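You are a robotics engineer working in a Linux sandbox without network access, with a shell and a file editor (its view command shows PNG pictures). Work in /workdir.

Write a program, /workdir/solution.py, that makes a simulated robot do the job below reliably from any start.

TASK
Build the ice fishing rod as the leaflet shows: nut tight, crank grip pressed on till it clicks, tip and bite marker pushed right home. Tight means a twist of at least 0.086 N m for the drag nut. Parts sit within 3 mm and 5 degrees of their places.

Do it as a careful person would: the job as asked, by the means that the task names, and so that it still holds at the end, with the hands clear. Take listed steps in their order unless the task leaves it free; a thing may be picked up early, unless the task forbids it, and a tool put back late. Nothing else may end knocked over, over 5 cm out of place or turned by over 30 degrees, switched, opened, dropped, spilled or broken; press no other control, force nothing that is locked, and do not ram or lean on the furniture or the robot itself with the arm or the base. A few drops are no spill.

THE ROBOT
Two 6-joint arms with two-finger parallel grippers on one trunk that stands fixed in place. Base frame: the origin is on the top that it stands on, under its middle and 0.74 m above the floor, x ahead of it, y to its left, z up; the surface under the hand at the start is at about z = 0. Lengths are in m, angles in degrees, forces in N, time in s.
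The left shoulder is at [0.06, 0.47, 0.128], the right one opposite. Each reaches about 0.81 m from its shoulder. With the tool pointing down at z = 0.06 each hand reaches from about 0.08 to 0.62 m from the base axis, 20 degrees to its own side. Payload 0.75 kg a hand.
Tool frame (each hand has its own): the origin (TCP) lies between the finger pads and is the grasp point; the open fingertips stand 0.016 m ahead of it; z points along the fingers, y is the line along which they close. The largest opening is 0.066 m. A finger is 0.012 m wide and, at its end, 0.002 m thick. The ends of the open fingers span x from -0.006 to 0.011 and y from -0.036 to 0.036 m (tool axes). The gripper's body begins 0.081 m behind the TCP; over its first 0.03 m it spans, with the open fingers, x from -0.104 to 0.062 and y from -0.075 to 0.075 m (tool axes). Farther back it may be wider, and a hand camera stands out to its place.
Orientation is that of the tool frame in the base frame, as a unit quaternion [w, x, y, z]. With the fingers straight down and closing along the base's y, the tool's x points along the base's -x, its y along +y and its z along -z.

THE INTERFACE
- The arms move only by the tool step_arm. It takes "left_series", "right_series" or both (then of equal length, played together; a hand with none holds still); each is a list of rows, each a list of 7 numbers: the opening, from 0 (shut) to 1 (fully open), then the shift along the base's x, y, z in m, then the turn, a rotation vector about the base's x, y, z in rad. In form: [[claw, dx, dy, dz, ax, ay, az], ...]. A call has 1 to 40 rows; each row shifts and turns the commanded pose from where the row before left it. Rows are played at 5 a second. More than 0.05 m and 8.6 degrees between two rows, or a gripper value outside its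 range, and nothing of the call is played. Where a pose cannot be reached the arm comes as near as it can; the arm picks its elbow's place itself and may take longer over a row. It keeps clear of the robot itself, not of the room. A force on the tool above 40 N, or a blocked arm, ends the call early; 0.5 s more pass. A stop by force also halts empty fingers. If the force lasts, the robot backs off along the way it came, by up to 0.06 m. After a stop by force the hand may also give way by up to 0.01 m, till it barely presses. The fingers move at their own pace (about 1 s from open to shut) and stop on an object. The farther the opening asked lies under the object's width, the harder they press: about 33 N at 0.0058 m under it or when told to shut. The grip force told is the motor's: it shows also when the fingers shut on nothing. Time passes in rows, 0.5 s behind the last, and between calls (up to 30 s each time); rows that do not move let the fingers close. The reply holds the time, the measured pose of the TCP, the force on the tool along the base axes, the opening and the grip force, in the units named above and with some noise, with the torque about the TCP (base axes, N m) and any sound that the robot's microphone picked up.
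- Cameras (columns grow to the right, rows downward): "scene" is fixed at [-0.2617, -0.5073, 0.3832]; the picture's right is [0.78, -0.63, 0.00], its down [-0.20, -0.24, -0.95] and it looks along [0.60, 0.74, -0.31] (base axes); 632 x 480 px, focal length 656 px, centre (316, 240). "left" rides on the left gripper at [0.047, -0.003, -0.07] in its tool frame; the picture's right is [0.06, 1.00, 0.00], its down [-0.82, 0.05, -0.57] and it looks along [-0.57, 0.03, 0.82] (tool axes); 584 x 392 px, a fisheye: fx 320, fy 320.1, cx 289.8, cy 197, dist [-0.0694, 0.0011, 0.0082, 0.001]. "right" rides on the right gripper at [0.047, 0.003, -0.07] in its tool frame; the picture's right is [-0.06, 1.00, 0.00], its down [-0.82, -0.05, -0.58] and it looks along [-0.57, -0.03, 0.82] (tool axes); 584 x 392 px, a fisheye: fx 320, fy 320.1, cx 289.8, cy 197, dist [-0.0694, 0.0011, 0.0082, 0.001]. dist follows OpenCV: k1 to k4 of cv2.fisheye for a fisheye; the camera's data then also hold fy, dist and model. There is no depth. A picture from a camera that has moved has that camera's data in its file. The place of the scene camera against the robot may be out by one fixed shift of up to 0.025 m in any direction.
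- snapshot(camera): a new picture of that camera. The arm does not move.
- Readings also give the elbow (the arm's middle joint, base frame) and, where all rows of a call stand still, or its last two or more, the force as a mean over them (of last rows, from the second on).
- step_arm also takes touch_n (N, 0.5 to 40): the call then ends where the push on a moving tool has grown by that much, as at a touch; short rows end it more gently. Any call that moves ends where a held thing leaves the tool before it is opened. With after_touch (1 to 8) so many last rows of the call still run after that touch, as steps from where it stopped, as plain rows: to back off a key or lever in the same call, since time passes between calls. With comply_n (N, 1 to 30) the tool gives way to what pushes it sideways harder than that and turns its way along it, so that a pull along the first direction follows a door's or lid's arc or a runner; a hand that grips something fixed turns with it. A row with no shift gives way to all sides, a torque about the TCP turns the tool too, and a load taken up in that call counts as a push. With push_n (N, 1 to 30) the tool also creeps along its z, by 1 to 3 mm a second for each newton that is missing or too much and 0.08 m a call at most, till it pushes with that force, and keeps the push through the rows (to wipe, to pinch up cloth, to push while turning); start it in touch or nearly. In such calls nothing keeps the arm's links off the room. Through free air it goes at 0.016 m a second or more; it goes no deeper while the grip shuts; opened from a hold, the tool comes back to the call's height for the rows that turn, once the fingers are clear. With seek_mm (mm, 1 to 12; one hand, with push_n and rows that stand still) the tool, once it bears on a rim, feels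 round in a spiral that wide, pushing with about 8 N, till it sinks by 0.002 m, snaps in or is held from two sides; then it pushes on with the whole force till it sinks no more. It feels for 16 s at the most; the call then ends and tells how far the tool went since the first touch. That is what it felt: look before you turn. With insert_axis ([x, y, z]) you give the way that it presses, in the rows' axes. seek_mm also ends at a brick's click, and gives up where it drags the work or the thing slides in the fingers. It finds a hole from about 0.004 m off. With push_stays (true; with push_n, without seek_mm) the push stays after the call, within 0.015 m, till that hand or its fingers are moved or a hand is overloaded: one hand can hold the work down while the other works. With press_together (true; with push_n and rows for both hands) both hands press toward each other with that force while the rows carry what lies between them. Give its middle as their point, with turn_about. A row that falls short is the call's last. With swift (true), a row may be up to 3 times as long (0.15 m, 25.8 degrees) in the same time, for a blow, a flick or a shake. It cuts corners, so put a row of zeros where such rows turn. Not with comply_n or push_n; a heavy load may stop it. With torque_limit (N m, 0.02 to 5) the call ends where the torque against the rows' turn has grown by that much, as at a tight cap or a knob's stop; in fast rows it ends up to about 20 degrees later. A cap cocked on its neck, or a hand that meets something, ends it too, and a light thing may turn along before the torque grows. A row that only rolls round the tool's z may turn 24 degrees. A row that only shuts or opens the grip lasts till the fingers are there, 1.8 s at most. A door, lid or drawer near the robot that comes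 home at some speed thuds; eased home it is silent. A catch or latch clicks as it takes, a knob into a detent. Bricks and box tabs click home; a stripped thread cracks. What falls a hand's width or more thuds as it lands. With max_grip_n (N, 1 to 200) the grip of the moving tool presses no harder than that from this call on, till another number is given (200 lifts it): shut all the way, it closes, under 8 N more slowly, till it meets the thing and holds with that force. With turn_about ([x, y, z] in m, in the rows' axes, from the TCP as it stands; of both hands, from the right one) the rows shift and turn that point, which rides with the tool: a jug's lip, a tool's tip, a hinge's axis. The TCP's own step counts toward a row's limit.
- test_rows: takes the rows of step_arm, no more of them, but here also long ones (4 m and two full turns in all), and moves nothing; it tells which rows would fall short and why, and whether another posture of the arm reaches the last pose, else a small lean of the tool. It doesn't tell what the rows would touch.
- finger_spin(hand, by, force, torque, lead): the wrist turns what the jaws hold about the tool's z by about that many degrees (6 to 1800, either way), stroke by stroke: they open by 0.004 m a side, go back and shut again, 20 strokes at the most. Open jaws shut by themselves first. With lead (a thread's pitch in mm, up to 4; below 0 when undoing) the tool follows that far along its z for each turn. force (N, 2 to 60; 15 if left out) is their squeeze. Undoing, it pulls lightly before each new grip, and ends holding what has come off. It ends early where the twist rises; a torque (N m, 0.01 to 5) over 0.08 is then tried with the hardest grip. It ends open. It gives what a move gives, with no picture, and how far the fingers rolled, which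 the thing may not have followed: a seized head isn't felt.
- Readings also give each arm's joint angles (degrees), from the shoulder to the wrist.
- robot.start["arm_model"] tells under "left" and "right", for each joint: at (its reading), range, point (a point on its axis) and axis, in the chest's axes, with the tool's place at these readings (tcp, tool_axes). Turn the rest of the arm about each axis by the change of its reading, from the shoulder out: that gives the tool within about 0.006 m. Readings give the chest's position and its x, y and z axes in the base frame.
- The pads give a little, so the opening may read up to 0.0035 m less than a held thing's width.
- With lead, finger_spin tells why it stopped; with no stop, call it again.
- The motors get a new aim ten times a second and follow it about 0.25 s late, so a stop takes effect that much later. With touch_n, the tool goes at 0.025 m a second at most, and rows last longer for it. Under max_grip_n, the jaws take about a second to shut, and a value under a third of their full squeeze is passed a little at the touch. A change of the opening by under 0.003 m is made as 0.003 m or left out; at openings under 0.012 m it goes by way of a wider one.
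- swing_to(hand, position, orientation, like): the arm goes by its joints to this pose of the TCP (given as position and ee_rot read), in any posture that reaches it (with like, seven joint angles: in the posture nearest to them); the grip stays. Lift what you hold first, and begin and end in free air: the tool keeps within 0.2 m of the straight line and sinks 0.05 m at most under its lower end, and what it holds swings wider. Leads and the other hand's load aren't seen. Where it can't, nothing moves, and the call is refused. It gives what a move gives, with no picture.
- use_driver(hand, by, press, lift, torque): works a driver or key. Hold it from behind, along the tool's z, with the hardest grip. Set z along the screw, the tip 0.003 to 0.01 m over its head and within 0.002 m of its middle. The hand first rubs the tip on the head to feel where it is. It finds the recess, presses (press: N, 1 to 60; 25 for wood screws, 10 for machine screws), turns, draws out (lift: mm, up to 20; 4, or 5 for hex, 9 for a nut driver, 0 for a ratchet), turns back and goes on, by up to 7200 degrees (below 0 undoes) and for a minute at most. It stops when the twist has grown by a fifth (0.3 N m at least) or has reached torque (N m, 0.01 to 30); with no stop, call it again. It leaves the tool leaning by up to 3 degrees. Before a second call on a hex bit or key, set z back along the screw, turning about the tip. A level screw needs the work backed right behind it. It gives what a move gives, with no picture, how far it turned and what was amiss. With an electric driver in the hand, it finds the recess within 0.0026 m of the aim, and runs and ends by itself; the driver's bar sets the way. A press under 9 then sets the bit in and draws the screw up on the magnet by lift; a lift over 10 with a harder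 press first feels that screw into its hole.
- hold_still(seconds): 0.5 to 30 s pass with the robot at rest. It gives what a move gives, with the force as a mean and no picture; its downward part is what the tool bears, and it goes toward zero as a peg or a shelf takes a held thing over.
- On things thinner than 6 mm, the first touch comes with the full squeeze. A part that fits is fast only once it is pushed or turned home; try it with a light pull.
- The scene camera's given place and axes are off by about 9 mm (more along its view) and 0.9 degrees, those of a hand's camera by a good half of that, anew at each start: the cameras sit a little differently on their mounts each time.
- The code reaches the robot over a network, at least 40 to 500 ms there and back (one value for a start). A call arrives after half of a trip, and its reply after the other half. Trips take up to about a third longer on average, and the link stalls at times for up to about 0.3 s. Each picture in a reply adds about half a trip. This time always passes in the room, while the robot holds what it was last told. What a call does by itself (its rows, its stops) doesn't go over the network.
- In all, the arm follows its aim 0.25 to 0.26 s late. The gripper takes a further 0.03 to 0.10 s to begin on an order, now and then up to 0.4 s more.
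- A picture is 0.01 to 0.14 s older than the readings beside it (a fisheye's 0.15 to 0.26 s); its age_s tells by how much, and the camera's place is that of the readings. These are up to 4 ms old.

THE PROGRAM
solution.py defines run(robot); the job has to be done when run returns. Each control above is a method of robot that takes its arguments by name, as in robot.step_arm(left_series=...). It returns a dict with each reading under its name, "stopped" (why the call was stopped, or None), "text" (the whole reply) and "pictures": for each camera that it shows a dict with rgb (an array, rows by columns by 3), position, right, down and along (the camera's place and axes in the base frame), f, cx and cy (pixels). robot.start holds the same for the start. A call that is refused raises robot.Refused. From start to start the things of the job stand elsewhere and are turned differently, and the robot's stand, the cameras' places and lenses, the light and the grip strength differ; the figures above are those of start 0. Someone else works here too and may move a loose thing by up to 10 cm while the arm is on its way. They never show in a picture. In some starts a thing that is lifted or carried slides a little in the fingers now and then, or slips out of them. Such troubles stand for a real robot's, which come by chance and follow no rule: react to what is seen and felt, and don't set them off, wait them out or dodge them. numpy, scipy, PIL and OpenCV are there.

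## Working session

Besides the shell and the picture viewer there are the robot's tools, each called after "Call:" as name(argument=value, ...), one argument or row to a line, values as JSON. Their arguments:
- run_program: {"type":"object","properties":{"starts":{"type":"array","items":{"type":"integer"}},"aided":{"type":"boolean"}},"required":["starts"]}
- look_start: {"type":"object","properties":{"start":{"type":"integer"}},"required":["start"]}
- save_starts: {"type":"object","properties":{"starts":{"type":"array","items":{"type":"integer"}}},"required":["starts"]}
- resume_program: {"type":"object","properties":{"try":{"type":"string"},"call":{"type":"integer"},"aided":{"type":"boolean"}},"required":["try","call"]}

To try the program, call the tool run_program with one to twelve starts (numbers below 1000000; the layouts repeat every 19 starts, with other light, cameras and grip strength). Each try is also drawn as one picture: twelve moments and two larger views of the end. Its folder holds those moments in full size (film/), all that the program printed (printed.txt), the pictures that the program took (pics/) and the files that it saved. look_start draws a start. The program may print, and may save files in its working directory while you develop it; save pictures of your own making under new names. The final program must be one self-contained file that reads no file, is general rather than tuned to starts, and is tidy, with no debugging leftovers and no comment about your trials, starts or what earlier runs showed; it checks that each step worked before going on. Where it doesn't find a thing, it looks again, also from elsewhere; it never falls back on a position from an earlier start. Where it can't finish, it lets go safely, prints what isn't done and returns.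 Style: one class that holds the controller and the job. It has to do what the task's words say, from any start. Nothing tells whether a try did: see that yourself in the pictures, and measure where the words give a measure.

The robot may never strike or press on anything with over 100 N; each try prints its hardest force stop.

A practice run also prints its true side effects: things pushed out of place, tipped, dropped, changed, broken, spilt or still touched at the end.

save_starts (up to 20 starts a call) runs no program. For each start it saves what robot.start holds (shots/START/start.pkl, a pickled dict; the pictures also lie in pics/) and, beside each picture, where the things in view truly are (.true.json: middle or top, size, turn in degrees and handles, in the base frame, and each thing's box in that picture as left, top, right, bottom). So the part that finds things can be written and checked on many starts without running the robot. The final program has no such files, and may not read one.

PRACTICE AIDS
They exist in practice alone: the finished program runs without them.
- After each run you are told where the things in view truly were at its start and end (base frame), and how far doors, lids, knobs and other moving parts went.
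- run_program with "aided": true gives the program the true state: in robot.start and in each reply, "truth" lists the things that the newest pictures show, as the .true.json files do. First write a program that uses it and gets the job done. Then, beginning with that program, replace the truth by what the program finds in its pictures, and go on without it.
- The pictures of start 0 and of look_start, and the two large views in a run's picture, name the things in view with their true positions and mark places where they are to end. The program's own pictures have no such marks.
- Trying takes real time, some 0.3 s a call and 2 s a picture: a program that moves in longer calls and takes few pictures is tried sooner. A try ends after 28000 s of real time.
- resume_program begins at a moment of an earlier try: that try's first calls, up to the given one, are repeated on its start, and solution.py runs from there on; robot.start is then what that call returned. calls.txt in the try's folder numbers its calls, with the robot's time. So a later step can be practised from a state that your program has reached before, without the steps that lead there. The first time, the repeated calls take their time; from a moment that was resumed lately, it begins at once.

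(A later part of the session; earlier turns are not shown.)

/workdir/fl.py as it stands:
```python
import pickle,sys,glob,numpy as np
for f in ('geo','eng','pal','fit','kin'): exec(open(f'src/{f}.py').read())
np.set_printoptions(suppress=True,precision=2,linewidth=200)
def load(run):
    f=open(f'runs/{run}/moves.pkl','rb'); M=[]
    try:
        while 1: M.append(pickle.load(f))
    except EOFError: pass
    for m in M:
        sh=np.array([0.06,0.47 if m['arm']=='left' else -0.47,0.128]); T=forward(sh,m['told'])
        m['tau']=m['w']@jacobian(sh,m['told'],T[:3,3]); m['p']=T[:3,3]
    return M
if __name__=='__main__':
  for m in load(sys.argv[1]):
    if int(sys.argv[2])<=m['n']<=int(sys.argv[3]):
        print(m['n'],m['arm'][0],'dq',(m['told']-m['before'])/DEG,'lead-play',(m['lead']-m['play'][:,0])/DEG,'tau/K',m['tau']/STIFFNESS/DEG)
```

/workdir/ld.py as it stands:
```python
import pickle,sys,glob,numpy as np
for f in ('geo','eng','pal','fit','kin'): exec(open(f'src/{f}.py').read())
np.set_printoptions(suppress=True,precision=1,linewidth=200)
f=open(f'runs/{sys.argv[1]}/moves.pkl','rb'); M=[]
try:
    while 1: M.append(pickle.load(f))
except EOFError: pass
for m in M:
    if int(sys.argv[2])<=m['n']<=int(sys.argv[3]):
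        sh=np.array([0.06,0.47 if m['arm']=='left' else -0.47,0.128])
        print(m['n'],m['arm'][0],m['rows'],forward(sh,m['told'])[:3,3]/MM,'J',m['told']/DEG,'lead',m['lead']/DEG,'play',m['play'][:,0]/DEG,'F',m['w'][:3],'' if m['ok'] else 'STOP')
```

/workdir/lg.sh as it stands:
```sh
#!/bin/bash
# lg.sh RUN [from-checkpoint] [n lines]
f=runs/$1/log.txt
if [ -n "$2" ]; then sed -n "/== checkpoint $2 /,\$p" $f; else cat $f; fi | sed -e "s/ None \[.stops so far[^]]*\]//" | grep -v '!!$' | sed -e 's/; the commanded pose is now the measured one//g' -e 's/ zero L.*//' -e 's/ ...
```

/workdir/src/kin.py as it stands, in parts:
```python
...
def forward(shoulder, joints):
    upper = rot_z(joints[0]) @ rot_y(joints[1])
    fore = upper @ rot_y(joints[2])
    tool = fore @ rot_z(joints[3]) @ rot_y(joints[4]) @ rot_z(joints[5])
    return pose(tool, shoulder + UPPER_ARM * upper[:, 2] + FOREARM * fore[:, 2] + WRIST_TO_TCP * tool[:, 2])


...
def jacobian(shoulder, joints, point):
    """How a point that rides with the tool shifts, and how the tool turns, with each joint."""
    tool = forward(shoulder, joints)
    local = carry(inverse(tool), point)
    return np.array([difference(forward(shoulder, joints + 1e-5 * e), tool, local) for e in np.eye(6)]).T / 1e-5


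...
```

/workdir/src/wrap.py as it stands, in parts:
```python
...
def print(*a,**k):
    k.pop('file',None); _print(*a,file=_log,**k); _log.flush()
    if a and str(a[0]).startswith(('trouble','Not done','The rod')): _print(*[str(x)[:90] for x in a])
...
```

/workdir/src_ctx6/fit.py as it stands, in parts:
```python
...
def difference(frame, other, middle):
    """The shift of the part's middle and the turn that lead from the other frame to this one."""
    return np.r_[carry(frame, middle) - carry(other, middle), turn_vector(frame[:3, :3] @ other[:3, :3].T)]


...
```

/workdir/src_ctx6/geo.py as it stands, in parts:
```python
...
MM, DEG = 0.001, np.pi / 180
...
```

```bash
cd /workdir; grep -h checkpoint runs/030_start{0,1,3,4,7,8}/log.txt | awk '{printf "%s:%s ", $3,$5} $3=="marker"{print ""}' | sed 's/handle/\nhandle/g'; echo; grep -n -B7 -A3 "cannot reach" runs/030_start0/log.txt | cut -c1-200 | sed 's/  */ /g'
```

```text
handle:36 cork:85 spool:137 brass:184 nut:366 crank:471 r494:494 r496:496 tip:580 marker:719 

handle:44 cork:104 spool:163 brass:266 nut:458 r574:574 r611:611 r647:647 r675:675 r711:711 r747:747 
handle:44 cork:102 spool:154 brass:283 nut:451 r561:561 r594:594 r631:631 r662:662 r696:696 r729:729 
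handle:36 cork:88 spool:143 brass:220 nut:393 r522:522 r556:556 r595:595 r625:625 r663:663 r702:702 
handle:44 cork:103 spool:155 brass:199 nut:362 crank:467 tip:535 marker:606 

handle:43 cork:87 spool:137 brass:207 nut:363 r394:394 r468:468 r504:504 crank:539 r601:601 r660:660 r723:723 r780:780 r838:838 tip:898 marker:962 

175- [474] p65 track handle ok 0.81/0.36 s0 err [ 1.9 -3.7 0. ] yaw -0.0
176- [477] p66 track handle ok 0.76/0.69 s0 err [ 1.9 -3.7 -0. ] yaw -0.0
177- [480] p67 track handle ok 0.86/0.69 s0 err [ 1.8 -3.7 -0. ] yaw -0.0
178- before grip handle [42.9 -0. 26.7]
179- [490] jaws right 0 -> 23.1 force 32.8
180- [493] p68 track handle ok 0.90/0.57 s1 err [ 2.4 -3.6 33.5] yaw -0.2 in hand [43.2 0.2 26.1] axis [ 0.1 0.5 -57.3]
181- [494] step_arm !! None ['right hand out of reach, approached as far as the arm can: row 8 (row 8: the arm is stretched; short by 0.008 m and 0.0 degrees)']
182:trouble: the right hand cannot reach where it is to go
183-== checkpoint r494 call 494 t 631.5 zero L [ 0.7 0.1 -0.7 -1.9 0.4 0.8] R [ 0.7 0.4 0.2 -3.3 -0.2 -2. ]
184- [496] step_arm !! None ['right hand out of reach, approached as far as the arm can: row 1 (row 1: the arm is stretched; short by 0.034 m and 1.0 degrees)']
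185:trouble: the right hand cannot reach where it is to go
186-== checkpoint r496 call 496 t 633.8 zero L [ 0.7 0.1 -0.7 -1.9 0.4 0.8] R [ 0.7 0.4 0.2 -3.3 -0.2 -2. ]
187- [504] jaws right 31 -> 30.9 force 0.0
188- [507] p69 track handle ok 0.94/0.61 s0 err [ 2. -3.1 -0. ] yaw 0.1
```

```bash
cd /workdir; ./lg.sh 030_start8 nut 22 150; echo ...; ./lg.sh 030_start8 crank 100 150
```

```text
== checkpoint nut call 363 t 617.2
 [368] p50 track handle ok 0.70/0.80 s0 err [-2.2 -0.7 0. ] yaw -0.4
 [368] p50 track spool ok 0.98/1.00 s0 err [-1. -0.7 -0.3] on handle [-0.1 -0.4 10.7] axis [ 0.7 -0.1 57.3] TRUE z [0.011, 0.036] tilt 0
 [372] p51 track crank ok 0.79/1.00 s1 err [-0.1 0.5 0.2]
 [375] p52 track crank FAIL 0.12/1.00 s0 err [ -8.1 -58.5 0.2]
 [378] p53 track crank FAIL 0.09/1.00 s0 err [ -8.1 -58.5 0.2]
 [378] p53 track crank ok 0.88/1.00 s1 err [ 5.3 3.8 -7.4]
 [378] p53 search crank ok 0.88/1.00 s1 err [ 5.3 3.8 -7.4]
 [381] p54 track crank ok 0.82/1.00 s7 err [ 2.7 2.1 -4.8]
 [384] p55 track crank ok 0.86/1.00 s4 err [ 2.2 1.4 -2.3]
 [387] p56 track crank ok 0.68/1.00 s0 err [ 2. 0.8 -1.2]
 before grip crank [ 2.8 -0.3 12.6]
 [391] jaws left 0 -> 11.5 force 32.1
 [394] p57 track crank ok 0.68/0.57 s2 err [ 2. 1. -0.6] in hand [ 3. -0.1 11.9] axis [-57.3 1. 1.9]
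trouble: the crank grip cannot be laid out as it is held
== checkpoint r394 call 394 t 668.9
 [401] p58 track handle ok 0.64/0.58 s0 err [-1.6 -2.1 0. ] yaw -0.7
 [405] jaws left 20 -> 18.4 force 0.1
 [408] p59 track crank ok 0.83/1.00 s1 err [-0.5 -2.7 0.4]
 [411] p60 track crank ok 0.80/1.00 s1 err [-0.2 -2.6 -0.8]
 [415] p61 track crank ok 0.62/1.00 s1 err [-0. -3. -0.2]
 [421] p62 track crank ok 0.67/1.00 s0 err [-0. -2.7 -0.1]
...
== checkpoint crank call 539 t 886.3
 [543] p74 track tip ok 0.92/0.42 s0 err [ 0.1 -3.5 0. ] yaw -0.4
 [546] p75 track tip ok 0.90/0.44 s0 err [-0.2 -3.6 0. ] yaw -0.5
 [549] p76 track tip ok 0.90/0.48 s0 err [-0.3 -3.7 0. ] yaw -0.5
 before grip tip [ 7.8 4.7 15.3]
 [559] jaws right 0 -> 11.2 force 33.1
 [562] p77 track tip ok 0.88/0.39 s3 err [-0.9 -3.2 0.7] yaw 0.8 in hand [ 9.9 0.1 16.9] axis [ 54.5 1.3 -17.8]
 [567] p78 track handle ok 0.91/0.77 s1 err [-0.7 -1.7 0. ] yaw -0.3
 [571] jaws left 0 -> 25.9 force 33.5
 [576] p79 track tip ok 0.83/0.38 s0 err [-0.7 -3.7 1.5] yaw -0.2 in hand [10. 0. 16.9] axis [ 54.4 1.5 -17.9]
 [576] p79 track handle ok 0.83/0.62 s1 err [-0.6 -1.5 0.1] yaw -0.4
 [587] p80 track tip ok 0.88/0.39 s0 err [ 0.1 -4.2 2.6] yaw -0.6 in hand [10. 0. 16.9] axis [ 54.4 1.5 -18. ]
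 [587] p80 track handle ok 0.84/0.56 s0 err [-0.6 -1.8 0.1] yaw -0.5
 [598] step_arm !! stopped in row 1 (right hand): the held thing left the tool ['stopped in row 1 (right hand): the held thing left the tool']
stopped in row 1 (right hand): the held thing left the tool
 [601] p81 track tip ok 0.80/0.24 s0 err [ 1.3 -19.1 6.5] yaw -0.4 in hand [ 9.7 0.1 17.3] axis [ 55. 1.7 -15.8]
trouble: the handle is not where it was
== checkpoint r601 call 601 t 972.2
 [603] jaws right 10 -> 10.1 force 0.1
 [605] jaws left 42 -> 41.8 force 0.0
 [611] p82 track handle ok 0.72/0.69 s0 err [-0.8 -2.7 0. ] yaw -0.6
 [616] p83 track handle ok 0.84/0.47 s0 err [-0.9 -2.2 0. ] yaw -0.5
 [616] p83 track tip ok 0.94/1.00 s0 err [-1.9 -2.9 2.3] yaw -0.1 on handle [76.8 0.3 14.1] axis [57.2 0.4 -2.4] TRUE z [-0.005, 0.024] tilt 45
 [621] p84 track handle ok 0.93/0.76 s1 err [-1. -2.4 0. ] yaw -0.5
 [626] jaws left 0 -> 25.9 force 33.4
 [636] p85 track handle ok 0.79/0.92 s1 err [-1.1 -2.2 0. ] yaw -0.2
 [636] p85 track tip ok 0.90/0.44 s1 err [-2.1 -2. 3.6] yaw -0.1 on handle [76.4 0.3 14.2] axis [57.2 0.3 -2.5] TRUE z [-0.005, 0.024] tilt 45
 [643] p86 track handle ok 0.81/0.85 s0 err [-1. -2. 0.] yaw -0.4
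 [643] p86 track tip ok 0.90/0.44 s0 err [-1.1 -2. 3.5] yaw -0.1 on handle [76.3 0.3 14.1] axis [57.2 0.3 -2.6] TRUE z [-0.005, 0.024] tilt 45
 [648] p87 track handle ok 0.83/0.85 s0 err [-1.1 -2. 0. ] yaw -0.4
 [648] p87 track tip ok 0.90/0.43 s1 err [-1.3 -2.1 3.6] yaw -0.2 on handle [76.2 0.3 14.2] axis [57.2 0.3 -2.6] TRUE z [-0.005, 0.024] tilt 45
 before grip tip [ 4.1 0.4 12.4]
 [649] jaws right 0 -> 12.2 force 33.2
 push 6 22.5 [1.5, -2.2, 0.1] [-0.2, 4.2, 1.8]
 push 11 22.4 [3.5, -1.2, -0.2] [-1.1, 10.2, -1.8]
 push 16 21.9 [2.1, -13.1, -0.1] [0.1, 14.9, 2.1]
 push 16 21.8 [3.2, -11.8, -0.3] [-0.2, 16.0, 1.8]
 [655] jaws right 18 -> 18.4 force 0.1
 [658] p88 track handle ok 0.82/0.78 s2 err [-0.9 -2.1 -0.5] yaw -0.9
 [658] p88 track tip ok 0.87/0.44 s15 err [-2.2 -2.4 1. ] yaw -0.5 on handle [73.8 -0. 14.1] axis [57.2 0.4 -3.3] TRUE z [-0.003, 0.024] tilt 46
 [659] jaws left 42 -> 42.1 force 0.1
trouble: the tip is not home
== checkpoint r660 call 660 t 1066.3
 [667] p89 track handle ok 0.76/0.70 s0 err [-1.3 -1.8 0. ] yaw -0.7
 [672] p90 track handle ok 0.84/0.46 s1 err [-1.2 -1.3 0. ] yaw -0.7
 [672] p90 track tip ok 0.95/1.00 s0 err [-1.8 -2.7 1.6] yaw -0.2 on handle [75.5 0.2 14.3] axis [57.2 0.5 -2.4] TRUE z [-0.003, 0.024] tilt 46
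 [677] p91 track handle ok 0.91/0.75 s1 err [-1.3 -1.5 0. ] yaw -0.7
 [688] jaws left 0 -> 25.9 force 32.7
 [697] p92 track handle ok 0.81/0.92 s1 err [-1.3 -1.9 0. ] yaw -0.6
 [697] p92 track tip ok 0.90/0.43 s0 err [-1.7 -2.6 2.1] yaw -0.1 on handle [75.1 0.2 14.5] axis [57.2 0.5 -2.5] TRUE z [-0.002, 0.024] tilt 46
 [708] p93 track handle ok 0.84/0.84 s0 err [-1.2 -1.6 0. ] yaw -0.7
 [708] p93 track tip ok 0.91/0.43 s0 err [-0.8 -2.5 2.1] yaw -0.2 on handle [75. 0.2 14.6] axis [57.2 0.5 -2.6] TRUE z [-0.003, 0.024] tilt 46
 [712] p94 track handle ok 0.84/0.87 s0 err [-1.2 -1.7 0. ] yaw -0.8
 [712] p94 track tip ok 0.91/0.42 s0 err [-0.9 -2.4 2.2] yaw -0.2 on handle [74.9 0.2 14.6] axis [57.2 0.5 -2.5] TRUE z [-0.003, 0.024] tilt 47
 before grip tip [ 3. 0.7 10.6]
 [713] jaws right 0 -> 12.2 force 33.9
 push 6 21.2 [5.8, 6.7, 0.0] [-0.3, 3.7, -0.3]
 push 11 20.6 [7.1, 5.0, 0.3] [-0.1, 12.3, 0.9]
 push 16 20.4 [6.1, -2.3, -1.6] [-0.2, 14.9, -1.1]
 [718] jaws right 18 -> 18.4 force 0.0
 [721] p95 track handle ok 0.77/0.80 s3 err [-0.3 -2.5 -0.4] yaw 0.2
 [721] p95 track tip ok 0.91/0.43 s14 err [-2.1 -2.9 0.8] yaw -0.1 on handle [72.9 -0.3 14.6] axis [57.2 0.7 -3.3] TRUE z [-0.002, 0.024] tilt 48
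 [722] jaws left 42 -> 42.1 force 0.1
trouble: the tip is not home
== checkpoint r723 call 723 t 1164.0
 [730] p96 track handle ok 0.76/0.70 s0 err [-0.7 -1.9 -0. ] yaw 0.1
 [735] p97 track handle ok 0.84/0.47 s0 err [-0.7 -1.6 0. ] yaw 0.1
 [735] p97 track tip ok 0.95/1.00 s0 err [-2.1 -3.1 1.5] yaw -0.1 on handle [74.5 0.2 14. ] axis [57.3 0.8 -2.1] TRUE z [-0.002, 0.024] tilt 48
 [740] p98 track handle ok 0.92/0.76 s0 err [-0.7 -1.8 -0. ] yaw 0.1
 [743] jaws left 0 -> 25.9 force 33.0
 [751] p99 track handle ok 0.81/0.91 s1 err [-0.7 -2.1 0. ] yaw -0.7
 [751] p99 track tip ok 0.90/0.42 s0 err [-0.8 -2.9 1.9] yaw -0.7 on handle [74.3 0.2 14.3] axis [57.2 0.9 -2.2] TRUE z [-0.002, 0.025] tilt 49
 [760] p100 track handle ok 0.80/0.86 s0 err [-0.7 -2. 0. ] yaw -0.6
 [760] p100 track tip ok 0.87/0.42 s0 err [-1.8 -2.9 2. ] yaw -0.6 on handle [74.1 0.2 14.2] axis [57.3 1. -2.1] TRUE z [-0.003, 0.024] tilt 49
 [767] p101 track handle ok 0.80/0.86 s0 err [-0.7 -2.1 0. ] yaw -0.6
 [767] p101 track tip ok 0.89/0.41 s0 err [-1.8 -2.9 2.1] yaw -0.6 on handle [74. 0.2 14.2] axis [57.3 1. -1.9] TRUE z [-0.003, 0.024] tilt 49
 before grip tip [ 3.9 0.4 11.5]
 [768] jaws right 0 -> 12.2 force 32.6
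 push 6 20.6 [2.5, -0.4, -2.3] [-1.8, 2.4, 1.9]
 push 11 19.9 [0.9, -2.2, -3.2] [-0.3, 4.9, -1.3]
 push 16 18.3 [-1.0, -12.9, -5.4] [-2.2, 9.0, -1.4]
 push 16 17.7 [1.6, -8.4, -2.6] [2.1, 9.5, -0.5]
 push 16 17.4 [1.4, -7.2, -2.3] [3.1, 9.5, 0.8]
 [775] jaws right 18 -> 18.4 force 0.0
 [778] p102 track handle ok 0.84/0.70 s5 err [-0.6 -3.3 3.9] yaw -0.6
 [778] p102 track tip ok 0.89/0.40 s9 err [-2. -1.4 2.1] yaw 0.2 on handle [67.6 -0.4 8.5] axis [57.3 0.8 -1.2] TRUE z [-0.003, 0.024] tilt 51
 [779] jaws left 42 -> 42.1 force 0.0
trouble: the tip is not home
== checkpoint r780 call 780 t 1255.4
 [787] p103 track handle ok 0.74/0.68 s1 err [-0.9 -2.4 0. ] yaw -0.5
 [792] p104 track handle ok 0.88/0.48 s0 err [-1.1 -1.9 0. ] yaw -0.5
 [792] p104 track tip ok 0.96/1.00 s0 err [-1.9 -2.4 0.9] yaw -0.2 on handle [71.5 0.3 14.1] axis [57.3 0.2 -1.7] TRUE z [0.0, 0.024] tilt 52
 [797] p105 track handle ok 0.91/0.80 s1 err [-1.1 -2.1 0. ] yaw -0.5
 [802] jaws left 0 -> 26.3 force 33.0
 [814] p106 track handle ok 0.82/0.92 s0 err [-0.6 -1.4 0. ] yaw -0.2
 [814] p106 track tip ok 0.88/0.41 s0 err [-1.6 -2.4 1. ] yaw 0.1 on handle [71.3 0.2 14. ] axis [57.3 0.3 -1.6] TRUE z [-0.001, 0.024] tilt 52
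 [823] p107 track handle ok 0.84/0.86 s1 err [-0.4 -1.4 0. ] yaw -0.3
 [823] p107 track tip ok 0.91/0.41 s0 err [-1.5 -2.5 1.2] yaw 0.1 on handle [71.1 0.2 13.9] axis [57.3 0.4 -1.3] TRUE z [-0.001, 0.024] tilt 52
 [827] p108 track handle ok 0.81/0.86 s0 err [-0.4 -1.6 0. ] yaw -0.3
 [827] p108 track tip ok 0.89/0.41 s0 err [-1.5 -2.5 1.4] yaw -0.9 on handle [71. 0.2 13.7] axis [57.3 0.4 -1. ] TRUE z [-0.001, 0.024] tilt 53
```

```bash
cd /workdir; sed -i "s/'play',m\['play'\]\[:,0\]\/DEG,//" ld.py; python ld.py 030_start0 472 503 | cut -c1-170; python ld.py 030_start8 547 560 | cut -c1-170
```

```text
472 r 5 [226.2  43.4 103.5] J [ 70.6  51.7  41.2   4.1  87.2 -15.2] lead [ 0.6  1.3 -0.7 -1.   0.1  0.4] F [ -6.4 -21.4  -4.6] 
475 r 2 [224.9  44.   65.4] J [ 70.9  52.8  46.4   3.6  80.8 -14.3] lead [ 0.3  1.4  0.4 -0.6 -0.5  0.4] F [1.9 2.4 4.9] 
478 r 1 [225.   45.1  47.2] J [ 71.1  53.6  48.5   3.3  77.6 -14.1] lead [ 0.2  1.5  0.3 -0.3 -0.3  0.2] F [1.7 2.2 4.9] 
481 r 3 [224.9  44.8  32.1] J [ 71.1  54.3  50.2   3.3  75.1 -14.2] lead [ 0.2  1.7  0.1 -0.3 -0.2  0.3] F [1.6 2.4 5.2] 
482 r 1 [225.9  46.7  32.1] J [ 71.1  54.4  50.1   3.1  74.6 -14.2] lead [ 0.1  1.5 -0.8 -0.1  0.3  0.2] F [ -4.2 -14.3   0.4] 
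483 r 1 [225.9  47.   34.9] J [ 71.1  54.2  49.9   3.   74.9 -14.3] lead [ 0.2 -1.5  1.1 -0.  -0.   0.3] F [ 7.9 21.7 -4. ] 
484 r 1 [225.5  47.7  34.8] J [ 71.1  54.4  49.4   3.2  75.2 -14. ] lead [-0.2  1.6 -0.5  0.3  0.5  0.2] F [ -6.8 -20.4  -0.9] 
485 r 1 [223.4  42.3  27.2] J [ 71.2  54.5  50.7   3.1  75.1 -13.8] lead [-0.3  1.4 -0.3  0.4  0.6  0.1] F [1.3 6.2 4.7] 
486 r 1 [225.2  47.1  33.2] J [ 71.1  54.5  49.5   3.4  75.2 -14.4] lead [-0.2  1.4 -0.5  0.2  0.5 -0.2] F [ -7.1 -18.9  -0.4] 
487 r 1 [224.4  43.3  29.5] J [ 71.   54.5  50.4   3.4  75.2 -14.5] lead [-0.2  1.4 -0.   0.2  0.5 -0.2] F [3.1 5.3 4.3] 
488 r 1 [226.1  46.2  33.5] J [ 70.9  54.6  49.4   3.5  75.5 -14.7] lead [-0.1  1.3 -0.2  0.1  0.2  0. ] F [ -4.7 -10.4   0.4] 
489 r 1 [225.   45.   31.3] J [ 71.   54.5  49.9   3.5  75.3 -14.9] lead [0.2 1.5 0.1 0.1 0.4 0.2] F [2.5 5.6 3.6] 
490 r 1 [224.5  45.   30.8] J [ 71.   54.5  50.    3.5  75.2 -15.1] lead [0.2 1.5 0.2 0.1 0.5 0.4] F [-1.2 -4.   1.7] 
491 r 4 [225.7  48.8  63.9] J [ 71.   53.6  45.3   3.5  80.5 -14.8] lead [ 0.2 -2.2  1.4  0.1 -0.4  0.1] F [ 1.2  1.3 -8.5] 
494 r 16 [247.1  52.9 173.8] J [ 69.   62.8   6.7   4.  109.8 -16.8] lead [  7.6 -12.2  33.7  -0.  -22.7   5.5] F [ -5.5 -13.   -4. ] 
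496 r 2 [247.3  53.5 174.8] J [ 69.   64.    4.    4.  111.1 -16.9] lead [ 7.6 -7.  10.9 -0.  -5.5  5.4] F [-0.5  1.9  1.9] 
498 r 2 [247.8  53.3 175.3] J [ 68.9  64.6   2.8   4.  111.8 -16.9] lead [ 7.7 -7.5 12.1 -0.1 -6.2  5.4] F [-0.8 -1.6  1.1] 
499 l 1 [247.5 422.  252.3] J [-15.2 -20.2 103.1   0.8  96.7 -15.4] lead [-0.4 -0.6  0.2  0.2 -0.1 -0.5] F [ 0.4 -1.4 -8.4] 
500 l 2 [250.3 424.7 242.8] J [-15.2 -20.1 104.9   1.8  94.6 -15.4] lead [-0.3  1.   1.3  0.2 -0.6 -0.3] F [0.4 1.1 7.3] 
501 r 6 [292.9  27.6  84.9] J [ 63.7  57.2  34.7   3.3  90.3 -21.6] lead [ 7.8 -7.3  7.   0.2 -3.7  5.3] F [14.  27.5  0.5] 
502 r 4 [225.6  46.2  66.1] J [ 70.8  52.6  46.6   3.9  79.9 -17.5] lead [ 0.9 -1.5  1.1  0.1 -0.7  1.3] F [ 9.1 25.2 -1.2] 
503 r 7 [222.6  43.5  30.8] J [ 71.2  54.2  50.7   3.4  75.  -17.1] lead [ 0.5  2.1 -0.1  0.1 -0.4  0.9] F [-0.9 -6.4 12.9] 
547 r 1 [422.8  84.9  42.1] J [ 57.6  65.1  31.6  -3.   57.3 -46.3] lead [ 0.3  1.4 -0.8  0.3  0.5 -0.1] F [-15.  -25.7  -2. ] 
550 r 3 [429.3  87.8  30.6] J [ 57.1  67.7  28.9  -2.6  57.3 -46.8] lead [-0.   1.6 -1.2 -0.   0.8 -0.3] F [-16.2 -24.6   0.3] 
551 r 1 [425.6  91.6  29.8] J [ 57.6  68.6  27.2  -2.8  58.5 -47. ] lead [-0.   0.6  1.   0.2 -0.6 -0.2] F [-16.2 -26.6  -1.3] 
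552 r 1 [427.   89.8  29.4] J [ 57.4  68.7  26.9  -2.6  58.9 -47.2] lead [-0.1 -1.8  1.2  0.1 -1.1  0.1] F [ 5.8 10.2 -4.5] 
553 r 1 [426.1  87.6  28.2] J [ 57.5  67.9  28.8  -3.2  58.  -46.5] lead [ 0.1 -1.5  0.3  0.2 -0.6  0.1] F [19.4 28.2 -0.3] 
554 r 1 [427.7  93.   39.4] J [ 57.6  67.7  27.4  -2.9  58.  -46.5] lead [-0.2 -1.4  0.3  0.2 -0.6 -0.1] F [ 6.4 10.  -2.6] 
555 r 1 [425.3  89.2  27.2] J [ 57.5  67.4  30.1  -2.6  56.4 -46.9] lead [-0.2  2.  -1.1 -0.1  0.9 -0.2] F [13.4 22.5 11.3] 
556 r 1 [428.4  87.1  33.4] J [ 57.2  67.4  28.8  -2.5  57.9 -47.5] lead [ 0.1 -1.8  0.6 -0.  -1.2  0.4] F [-1.  -0.5 -6.3] 
557 r 1 [427.   89.   27.8] J [ 57.4  67.8  29.1  -2.6  57.  -47.2] lead [ 0.2  1.8 -1.2 -0.  -0.3  0.1] F [ -6.6 -11.9   5.2] 
558 r 1 [428.5  93.2  37.5] J [ 57.4  67.9  27.5  -2.5  57.6 -47.3] lead [ 0.1 -2.   0.8 -0.1 -0.9  0.2] F [-4.1 -8.2 -5.9] 
559 r 1 [428.7  94.6  38.9] J [ 57.5  67.9  27.2  -2.6  57.4 -47.3] lead [ 0.1 -1.9  1.1 -0.  -0.7  0.2] F [17.6 26.8  0.5] 
560 r 4 [428.6  94.8  71.3] J [ 57.5  67.8  21.3  -2.5  63.8 -47.3] lead [ 0.  -2.1  1.   0.2 -0.8 -0.1] F [-4.1 -7.1 -6.9] 
```

```bash
cd /workdir; ./lg.sh 030_start3 spool 48 170 | grep -v "track handle ok"
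```

```text
== checkpoint spool call 154 t 191.3
 [158] p24 track brass ok 0.93/1.00 s0 err [ 3.2 4.7 -0.1]
 [161] p25 track brass ok 0.87/1.00 s1 err [ 3. 4.7 -0. ]
 [166] p26 track brass ok 0.74/1.00 s0 err [ 3. 4.6 -0. ]
 before grip brass [ 2.9 0.4 12.9]
 [168] jaws left 0 -> 19.6 force 30.1
 [171] p27 track brass ok 0.77/0.75 s0 err [ 3.2 4.7 -0.4] in hand [ 2.8 -0. 12.4] axis [ 8.1 -0. -56.7]
 [175] p28 track brass ok 0.88/0.73 s2 err [5. 2.1 1.2] in hand [ 2.6 0. 12.8] axis [ 7.5 -0.3 -56.8]
 [186] p29 track brass ok 0.76/0.75 s2 err [4.1 1.9 0.4] in hand [ 2.5 0.1 12.7] axis [ 7.4 -0.5 -56.8]
 feed brass washer left 0.5 at [-0.8 -0.9 3.6] [-4.9, 15.6, -0.4]
 [203] jaws left 26 -> 25.5 force 0.0
 [206] p30 track brass ok 0.96/1.00 s2 err [ 4.1 2.4 -0.6] on handle [-1.1 -0.7 24.3] axis [ 0.4 -0.4 57.3] TRUE z [0.025, 0.028] tilt 3
 [222] jaws left 0 -> 23.5 force 7.6
 [223] jaws left 29 -> 29.0 force 0.1
 [226] p32 track brass ok 0.89/1.00 s0 err [ 4.4 3.1 -1. ] on handle [-1.6 -1.1 23.9] axis [-1.5 -0.6 57.3] TRUE z [0.025, 0.028] tilt 3
 [238] jaws left 0 -> 21.9 force 3.6
 [239] jaws left 28 -> 27.6 force 0.1
 [242] p34 track brass ok 0.94/1.00 s0 err [ 4.1 3.2 -0.3] on handle [-1. -0.4 24.6] axis [-0.7 -1.2 57.3] TRUE z [0.025, 0.028] tilt 3
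 [255] jaws left 0 -> 21.2 force 6.0
 [256] jaws left 27 -> 26.9 force 0.1
 [259] p36 track brass ok 0.85/1.00 s0 err [ 3.3 2.1 -2.6] on handle [-0.3 -1.2 22.3] axis [ 2.4 -1.4 57.2] TRUE z [0.025, 0.027] tilt 0
 [279] jaws left 0 -> 21.6 force 5.8
 [280] jaws left 28 -> 27.4 force 0.0
 [283] p38 track brass ok 0.93/1.00 s0 err [4.8 2.7 0.2] on handle [-0.9 -0.2 25.1] axis [ 2.6 1. 57.2] TRUE z [0.025, 0.027] tilt 0
 TRUE brass ([0.19, -0.003, 0.026], [0.025, 0.027], 'yaw', -21.0, 'tilt', 0)
== checkpoint brass call 283 t 346.2
 [286] p39 track nut ok 0.81/1.00 s0 err [1.4 6.7 0.3]
 [289] p40 track nut ok 0.86/1.00 s0 err [1.3 6.6 0.1]
 [294] p41 track nut ok 0.77/1.00 s1 err [ 1.4 6.6 -0. ]
 before grip nut [ 0.3 0.3 16.4]
 [296] jaws left 0 -> 23.2 force 30.2
 [299] p42 track nut ok 0.81/0.74 s1 err [ 1.9 6.9 -0.1] in hand [ 0.4 0. 14.7] axis [ 1.5 -0.1 -57.3]
 [303] p43 track nut ok 0.88/0.73 s1 err [4. 2.6 1.9] in hand [ 0.3 0. 15. ] axis [ 0.9 -0.2 -57.3]
 [314] p44 track nut ok 0.83/0.74 s0 err [4.1 2.1 1.2] in hand [ 0.2 0. 15.1] axis [ 0.7 -0.1 -57.3]
 feed drag nut left 0.3 at [-1. -0.9 0.8] [2.0, -4.7, 9.2]
```

```bash
cd /workdir; cat > /tmp/k.py <<'E'
import sys; sys.path.insert(0,'/workdir')
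from fl import *
D=[]
for s in range(6):
    M=load(f'029_start{s}')
    for arm in ('left','right'):
        A=[m for m in M if m['arm']==arm]; sh=np.array([0.06,0.47 if arm=='left' else -0.47,0.128])
        for a,b in zip(A,A[1:]):
            if not(a['ok'] and b['ok']) or max(a['w'][2],b['w'][2])>7.5: continue
            da,db=a['told']-a['before'],b['told']-b['before']
            step=difference(forward(sh,b['told']+b['lead']),forward(sh,a['told']+a['lead']),np.zeros(3))
            Ji=np.linalg.inv(jacobian(sh,b['told'],b['p']))
            D.append((da/DEG,db/DEG,(b['lead']-a['lead'])/DEG,np.linalg.norm(step[:3])/MM,np.linalg.norm(step[3:])/DEG,b['told']/DEG,np.linalg.norm(Ji[:,:3],axis=1)*MM/DEG,np.linalg.norm(Ji[:,3:],axis=1),b['p'][2]))
da,db,dl,sp,sr,q,Jp,Jr,z=[np.array(x) for x in zip(*D)]
mad=lambda x:1.48*np.median(np.abs(x-np.median(x))) if len(x)>5 else np.nan
for j in range(6):
    same=(da[:,j]*db[:,j]>0)&(abs(da[:,j])>0.12)&(abs(db[:,j])>0.12); opp=(da[:,j]*db[:,j]<0)&(abs(da[:,j])>0.12)&(abs(db[:,j])>0.12)
    small=np.abs(db).max(1)<2
    print('J',j+1,'same:',[(f'{lo}-{hi}',int(k.sum()),round(mad(dl[k,j]),2)) for lo,hi in((0,3),(3,8),(8,20),(20,60)) for k in [same&small&(sp>=lo)&(sp<hi)]],
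      'by J3',[(lo,int(k.sum()),round(mad(dl[k,j]),2)) for lo,hi in((0,55),(55,80),(80,160)) for k in [same&small&(q[:,2]>=lo)&(q[:,2]<hi)]])
    print('     reversal 2f by |dq|:',[(lo,int(k.sum()),round(np.median((dl[:,j]*np.sign(db[:,j]))[k]),2),round(mad((dl[:,j]*np.sign(db[:,j]))[k]),2)) for lo,hi in((0,.25),(.25,.5),(.5,1),(1,3)) for k in [opp&(np.abs(db).max(1)<4)&(abs(db[:,j])>=lo)&(abs(db[:,j])<hi)] if k.sum()>5])
E
python /tmp/k.py | sed 's/np.float64//g'
```

```text
J 1 same: [('0-3', 31, (0.24)), ('3-8', 25, (0.19)), ('8-20', 21, (0.26)), ('20-60', 9, (0.13))] by J3 [(0, 3, nan), (55, 20, (0.09)), (80, 63, (0.24))]
     reversal 2f by |dq|: [(0, 106, (0.22), (0.13)), (0.25, 55, (0.18), (0.18)), (0.5, 24, (0.16), (0.18))]
J 2 same: [('0-3', 101, (0.2)), ('3-8', 117, (0.2)), ('8-20', 45, (0.21)), ('20-60', 7, (0.38))] by J3 [(0, 32, (0.26)), (55, 119, (0.22)), (80, 119, (0.18))]
     reversal 2f by |dq|: [(0, 72, (2.37), (0.38)), (0.25, 102, (2.25), (0.42)), (0.5, 41, (2.24), (0.52)), (1, 21, (2.09), (0.67))]
J 3 same: [('0-3', 128, (0.2)), ('3-8', 65, (0.29)), ('8-20', 41, (0.34)), ('20-60', 63, (0.47))] by J3 [(0, 39, (0.4)), (55, 153, (0.28)), (80, 105, (0.25))]
     reversal 2f by |dq|: [(0, 92, (0.65), (0.37)), (0.25, 100, (0.56), (0.32)), (0.5, 77, (0.38), (0.32)), (1, 42, (0.09), (0.7))]
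J 4 same: [('0-3', 46, (0.43)), ('3-8', 59, (0.4)), ('8-20', 54, (0.43)), ('20-60', 18, (0.27))] by J3 [(0, 16, (0.19)), (55, 52, (0.28)), (80, 109, (0.45))]
     reversal 2f by |dq|: [(0, 98, (-0.15), (0.08)), (0.25, 89, (-0.23), (0.24)), (0.5, 43, (-0.17), (0.64)), (1, 21, (-1.1), (0.84))]
J 5 same: [('0-3', 122, (0.22)), ('3-8', 116, (0.28)), ('8-20', 83, (0.39)), ('20-60', 49, (0.28))] by J3 [(0, 50, (0.31)), (55, 194, (0.27)), (80, 126, (0.31))]
     reversal 2f by |dq|: [(0, 104, (-0.14), (0.07)), (0.25, 86, (-0.26), (0.19)), (0.5, 53, (0.08), (0.42)), (1, 35, (0.15), (0.41))]
J 6 same: [('0-3', 84, (0.46)), ('3-8', 78, (0.43)), ('8-20', 74, (0.37)), ('20-60', 35, (0.3))] by J3 [(0, 15, (0.1)), (55, 112, (0.39)), (80, 144, (0.52))]
     reversal 2f by |dq|: [(0, 82, (-0.14), (0.1)), (0.25, 85, (-0.26), (0.24)), (0.5, 60, (-0.34), (0.42)), (1, 29, (-1.14), (0.31))]
```

```bash
cd /workdir; cat > /tmp/k.py <<'E'
import sys; sys.path.insert(0,'/workdir')
from fl import *
S=[]
for s in range(6):
    M=load(f'029_start{s}')
    for arm in ('left','right'):
        A=[m for m in M if m['arm']==arm]; sh=np.array([0.06,0.47 if arm=='left' else -0.47,0.128]); run=[]
        for a,b in zip(A,A[1:]):
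            aim=forward(sh,b['told']+b['lead']); step=difference(aim,forward(sh,a['told']+a['lead']),np.zeros(3))
            if b['ok'] and a['ok'] and np.abs(b['told']-b['before']).max()<5*DEG and np.abs(step).max()>1e-7 and b['w'][2]<8:
                run.append(np.r_[difference(forward(sh,b['told']),aim,np.zeros(3))/([MM]*3+[DEG]*3),b['lead']/DEG,np.linalg.norm(step[:3])/MM,np.linalg.norm(step[3:])/DEG,b['rows']])
            else:
                if len(run)>6: S.append(np.array(run))
                run=[]
mad=lambda x:1.48*np.median(np.abs(x),0)
for lag in (1,2,3,4,6,8,12): print(lag,mad(np.vstack([r[lag:,:12]-r[:-lag,:12] for r in S if len(r)>lag])))
D=np.vstack([np.c_[np.diff(r[:,:12],axis=0),r[1:,12:]] for r in S])
for c,edges in((12,(0,2,4,8,16,24,60)),(13,(0,.3,.6,1,2,3,8)),(14,(1,2,3,9))):
    print([(lo,int(k.sum()),float(round(mad(D[k,5]),2))) for lo,hi in zip(edges,edges[1:]) for k in [(D[:,c]>=lo)&(D[:,c]<hi)]])
E
python /tmp/k.py
```

```text
1 [1.76 2.3  4.58 0.85 0.35 0.22 0.17 0.29 0.4  0.15 0.21 0.18]
2 [2.17 2.83 6.11 1.07 0.47 0.31 0.25 0.47 0.59 0.2  0.3  0.24]
3 [2.13 2.63 5.51 0.96 0.45 0.28 0.28 0.46 0.59 0.2  0.34 0.25]
4 [1.99 2.88 6.97 1.18 0.5  0.28 0.25 0.63 0.64 0.23 0.38 0.27]
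6 [2.43 2.8  6.97 1.14 0.47 0.31 0.29 0.62 0.7  0.22 0.4  0.27]
8 [2.19 2.97 6.49 1.08 0.47 0.3  0.29 0.49 0.65 0.23 0.41 0.31]
12 [2.22 3.32 6.64 1.42 0.52 0.3  0.27 0.84 0.64 0.25 0.44 0.33]
[(0, 176, 0.09), (2, 234, 0.27), (4, 242, 0.3), (8, 157, 0.24), (16, 146, 0.24), (24, 131, 0.21)]
[(0, 240, 0.09), (0.3, 201, 0.34), (0.6, 185, 0.24), (1, 209, 0.3), (2, 183, 0.24), (3, 68, 0.22)]
[(1, 1034, 0.22), (2, 18, 0.23), (3, 34, 0.35)]
```

```bash
cd /workdir; cat > /tmp/k.py <<'E'
import sys; sys.path.insert(0,'/workdir')
from fl import *
M=[m for m in load(sys.argv[1]) if m['arm']==sys.argv[2] and int(sys.argv[3])<=m['n']<=int(sys.argv[4])]
sh=np.array([0.06,0.47 if sys.argv[2]=='left' else -0.47,0.128])
print(M[0]['told']/DEG)
f=lambda v:' '.join(f'{x:5.2f}' for x in v)
for a,b in zip(M,M[1:]):
    da=(b['told']+b['lead']-a['told']-a['lead'])/DEG; st=difference(forward(sh,b['told']+b['lead']),forward(sh,a['told']+a['lead']),np.zeros(3))
    print(b['n'],f"{np.linalg.norm(st[:3])/MM:4.1f}",'aim',f(da),'| lead',f(b['lead']/DEG))
E
python /tmp/k.py 029_start2 left 35 80
```

```text
[-21.95   6.32 117.74   7.52  50.33 123.9 ]
38 28.0 aim  0.83  4.01  1.82  0.87 -6.14 -1.73 | lead  0.34  0.80  0.39  0.48 -1.61 -0.26
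39 11.6 aim  0.20 -2.16  0.10 -0.00  0.00  0.00 | lead -0.10 -1.06  0.34  0.82 -1.39 -0.79
40  2.2 aim -0.39 -0.09  0.14  0.00 -0.00  0.00 | lead -0.18 -1.08  0.61  0.47 -1.52 -0.37
41  0.9 aim -0.12  0.04  0.06 -0.00  0.00  0.00 | lead -0.07 -1.02  0.58  0.43 -1.46 -0.23
42  1.9 aim  0.31  0.03  0.09  0.00  0.00  0.00 | lead  0.22 -0.91  0.42  0.41 -1.29 -0.20
45 18.0 aim  0.33  3.02  0.56  0.26 -2.03  1.03 | lead -0.45  0.83  0.32  1.07 -1.26 -1.33
46 12.5 aim -0.23 -2.16 -0.02  0.00  0.00  0.00 | lead -0.45 -1.33  0.34  0.54 -1.31 -0.60
47  1.8 aim -0.31 -0.10  0.02 -0.00  0.00  0.00 | lead -0.52 -1.20  0.27  0.48 -0.73 -0.62
48  8.4 aim -0.07  2.13 -0.89  0.05  1.23 -0.51 | lead -0.42  0.48 -0.31  0.62 -0.53 -0.74
49 11.7 aim  0.01 -2.01 -0.04  0.00 -0.00  0.00 | lead -0.40 -1.18 -0.20  0.72 -0.86 -0.96
50  0.0 aim  0.00  0.00  0.00  0.00  0.00  0.00 | lead -0.55 -1.08 -0.04  0.78 -1.10 -1.07
51 31.6 aim  0.00 -4.06 -2.72 -1.03  6.93  1.06 | lead -0.13 -1.17 -0.29  0.30 -0.95 -0.10
54 427.5 aim -51.68 47.81 -71.84 -8.04 39.53 -123.99 | lead  0.00  0.52 -0.62 -0.05 -0.15  0.03
57  9.3 aim  0.68  0.59  0.52 -0.47 -0.75  0.31 | lead  0.11  0.85 -1.36 -0.25  0.56  0.17
58 31.7 aim -0.35 -3.04 -0.70 -0.00  0.00  0.00 | lead -0.20 -2.10 -1.37 -0.17  0.42 -0.06
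59 28.8 aim -0.03  3.28 -0.27 -0.15  1.40  0.17 | lead  0.03  0.47 -1.09 -0.27  0.42  0.20
60 26.4 aim  0.33 -2.97  0.16 -0.04 -0.70  0.26 | lead  0.16 -2.46 -0.55 -0.21 -0.30  0.26
63  0.7 aim  0.03 -0.02  0.11  0.04 -0.19 -0.06 | lead  0.10 -2.54 -0.19 -0.09 -0.62  0.10
64 27.7 aim -0.01  3.18 -0.27 -0.00  0.00 -0.00 | lead  0.03  0.17 -0.55 -0.02 -0.15  0.12
65 27.8 aim -0.16 -3.29  0.44  0.00 -0.00 -0.00 | lead  0.03 -2.96 -0.10 -0.14 -0.13  0.19
66  2.1 aim  0.19 -0.22  0.19 -0.00  0.00 -0.00 | lead  0.25 -2.90  0.10 -0.09 -0.10  0.22
67  1.0 aim  0.07 -0.09  0.20  0.00 -0.00  0.00 | lead  0.32 -2.80  0.38 -0.07 -0.22  0.21
68  1.1 aim  0.05  0.04  0.10 -0.00 -0.00 -0.00 | lead  0.28 -2.34 -0.08 -0.09 -0.06  0.03
69 26.8 aim  0.01  2.89  0.11 -0.00  0.00  0.00 | lead  0.27 -0.02  0.05 -0.09 -0.09  0.11
70 27.4 aim  0.01 -3.01 -0.00 -0.00  0.00  0.00 | lead  0.31 -2.59 -0.35 -0.19  0.20  0.15
71 25.5 aim -0.01  3.06 -0.46  0.01 -0.06 -0.01 | lead  0.29  0.20 -0.92 -0.20  0.37  0.22
72  6.1 aim -0.02  0.17  0.87 -0.01 -0.98 -0.03 | lead  0.25  0.07 -0.25 -0.12 -0.05  0.16
73  3.5 aim -0.24  0.15  0.38  0.37 -0.42  0.04 | lead  0.06  0.15 -0.19 -0.05 -0.04  0.45
74  2.8 aim  0.01  0.12  0.24 -0.43 -0.31 -0.01 | lead  0.06  0.12 -0.07 -0.09 -0.21  0.38
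75  2.3 aim  0.00  0.10  0.25  0.23 -0.35  0.12 | lead  0.06  0.25 -0.47  0.09 -0.12  0.19
76  2.3 aim  0.01  0.20 -0.04  0.07 -0.43  0.06 | lead  0.09  0.08 -0.46  0.11 -0.53  0.18
77  4.3 aim  0.21  0.13  0.49  0.03 -0.62 -0.14 | lead  0.31  0.18 -0.38 -0.16 -0.10  0.26
78  2.7 aim  0.03  0.17  0.20 -0.24 -0.33  0.05 | lead  0.29  0.38 -0.46 -0.30 -0.11  0.40
79  1.4 aim -0.01  0.16 -0.04 -0.08 -0.13  0.09 | lead  0.31  0.19 -0.42 -0.34 -0.23  0.45
80  3.0 aim  0.01  0.14  0.33 -0.04 -0.42  0.05 | lead  0.25  0.23 -0.28 -0.06 -0.25  0.29
```

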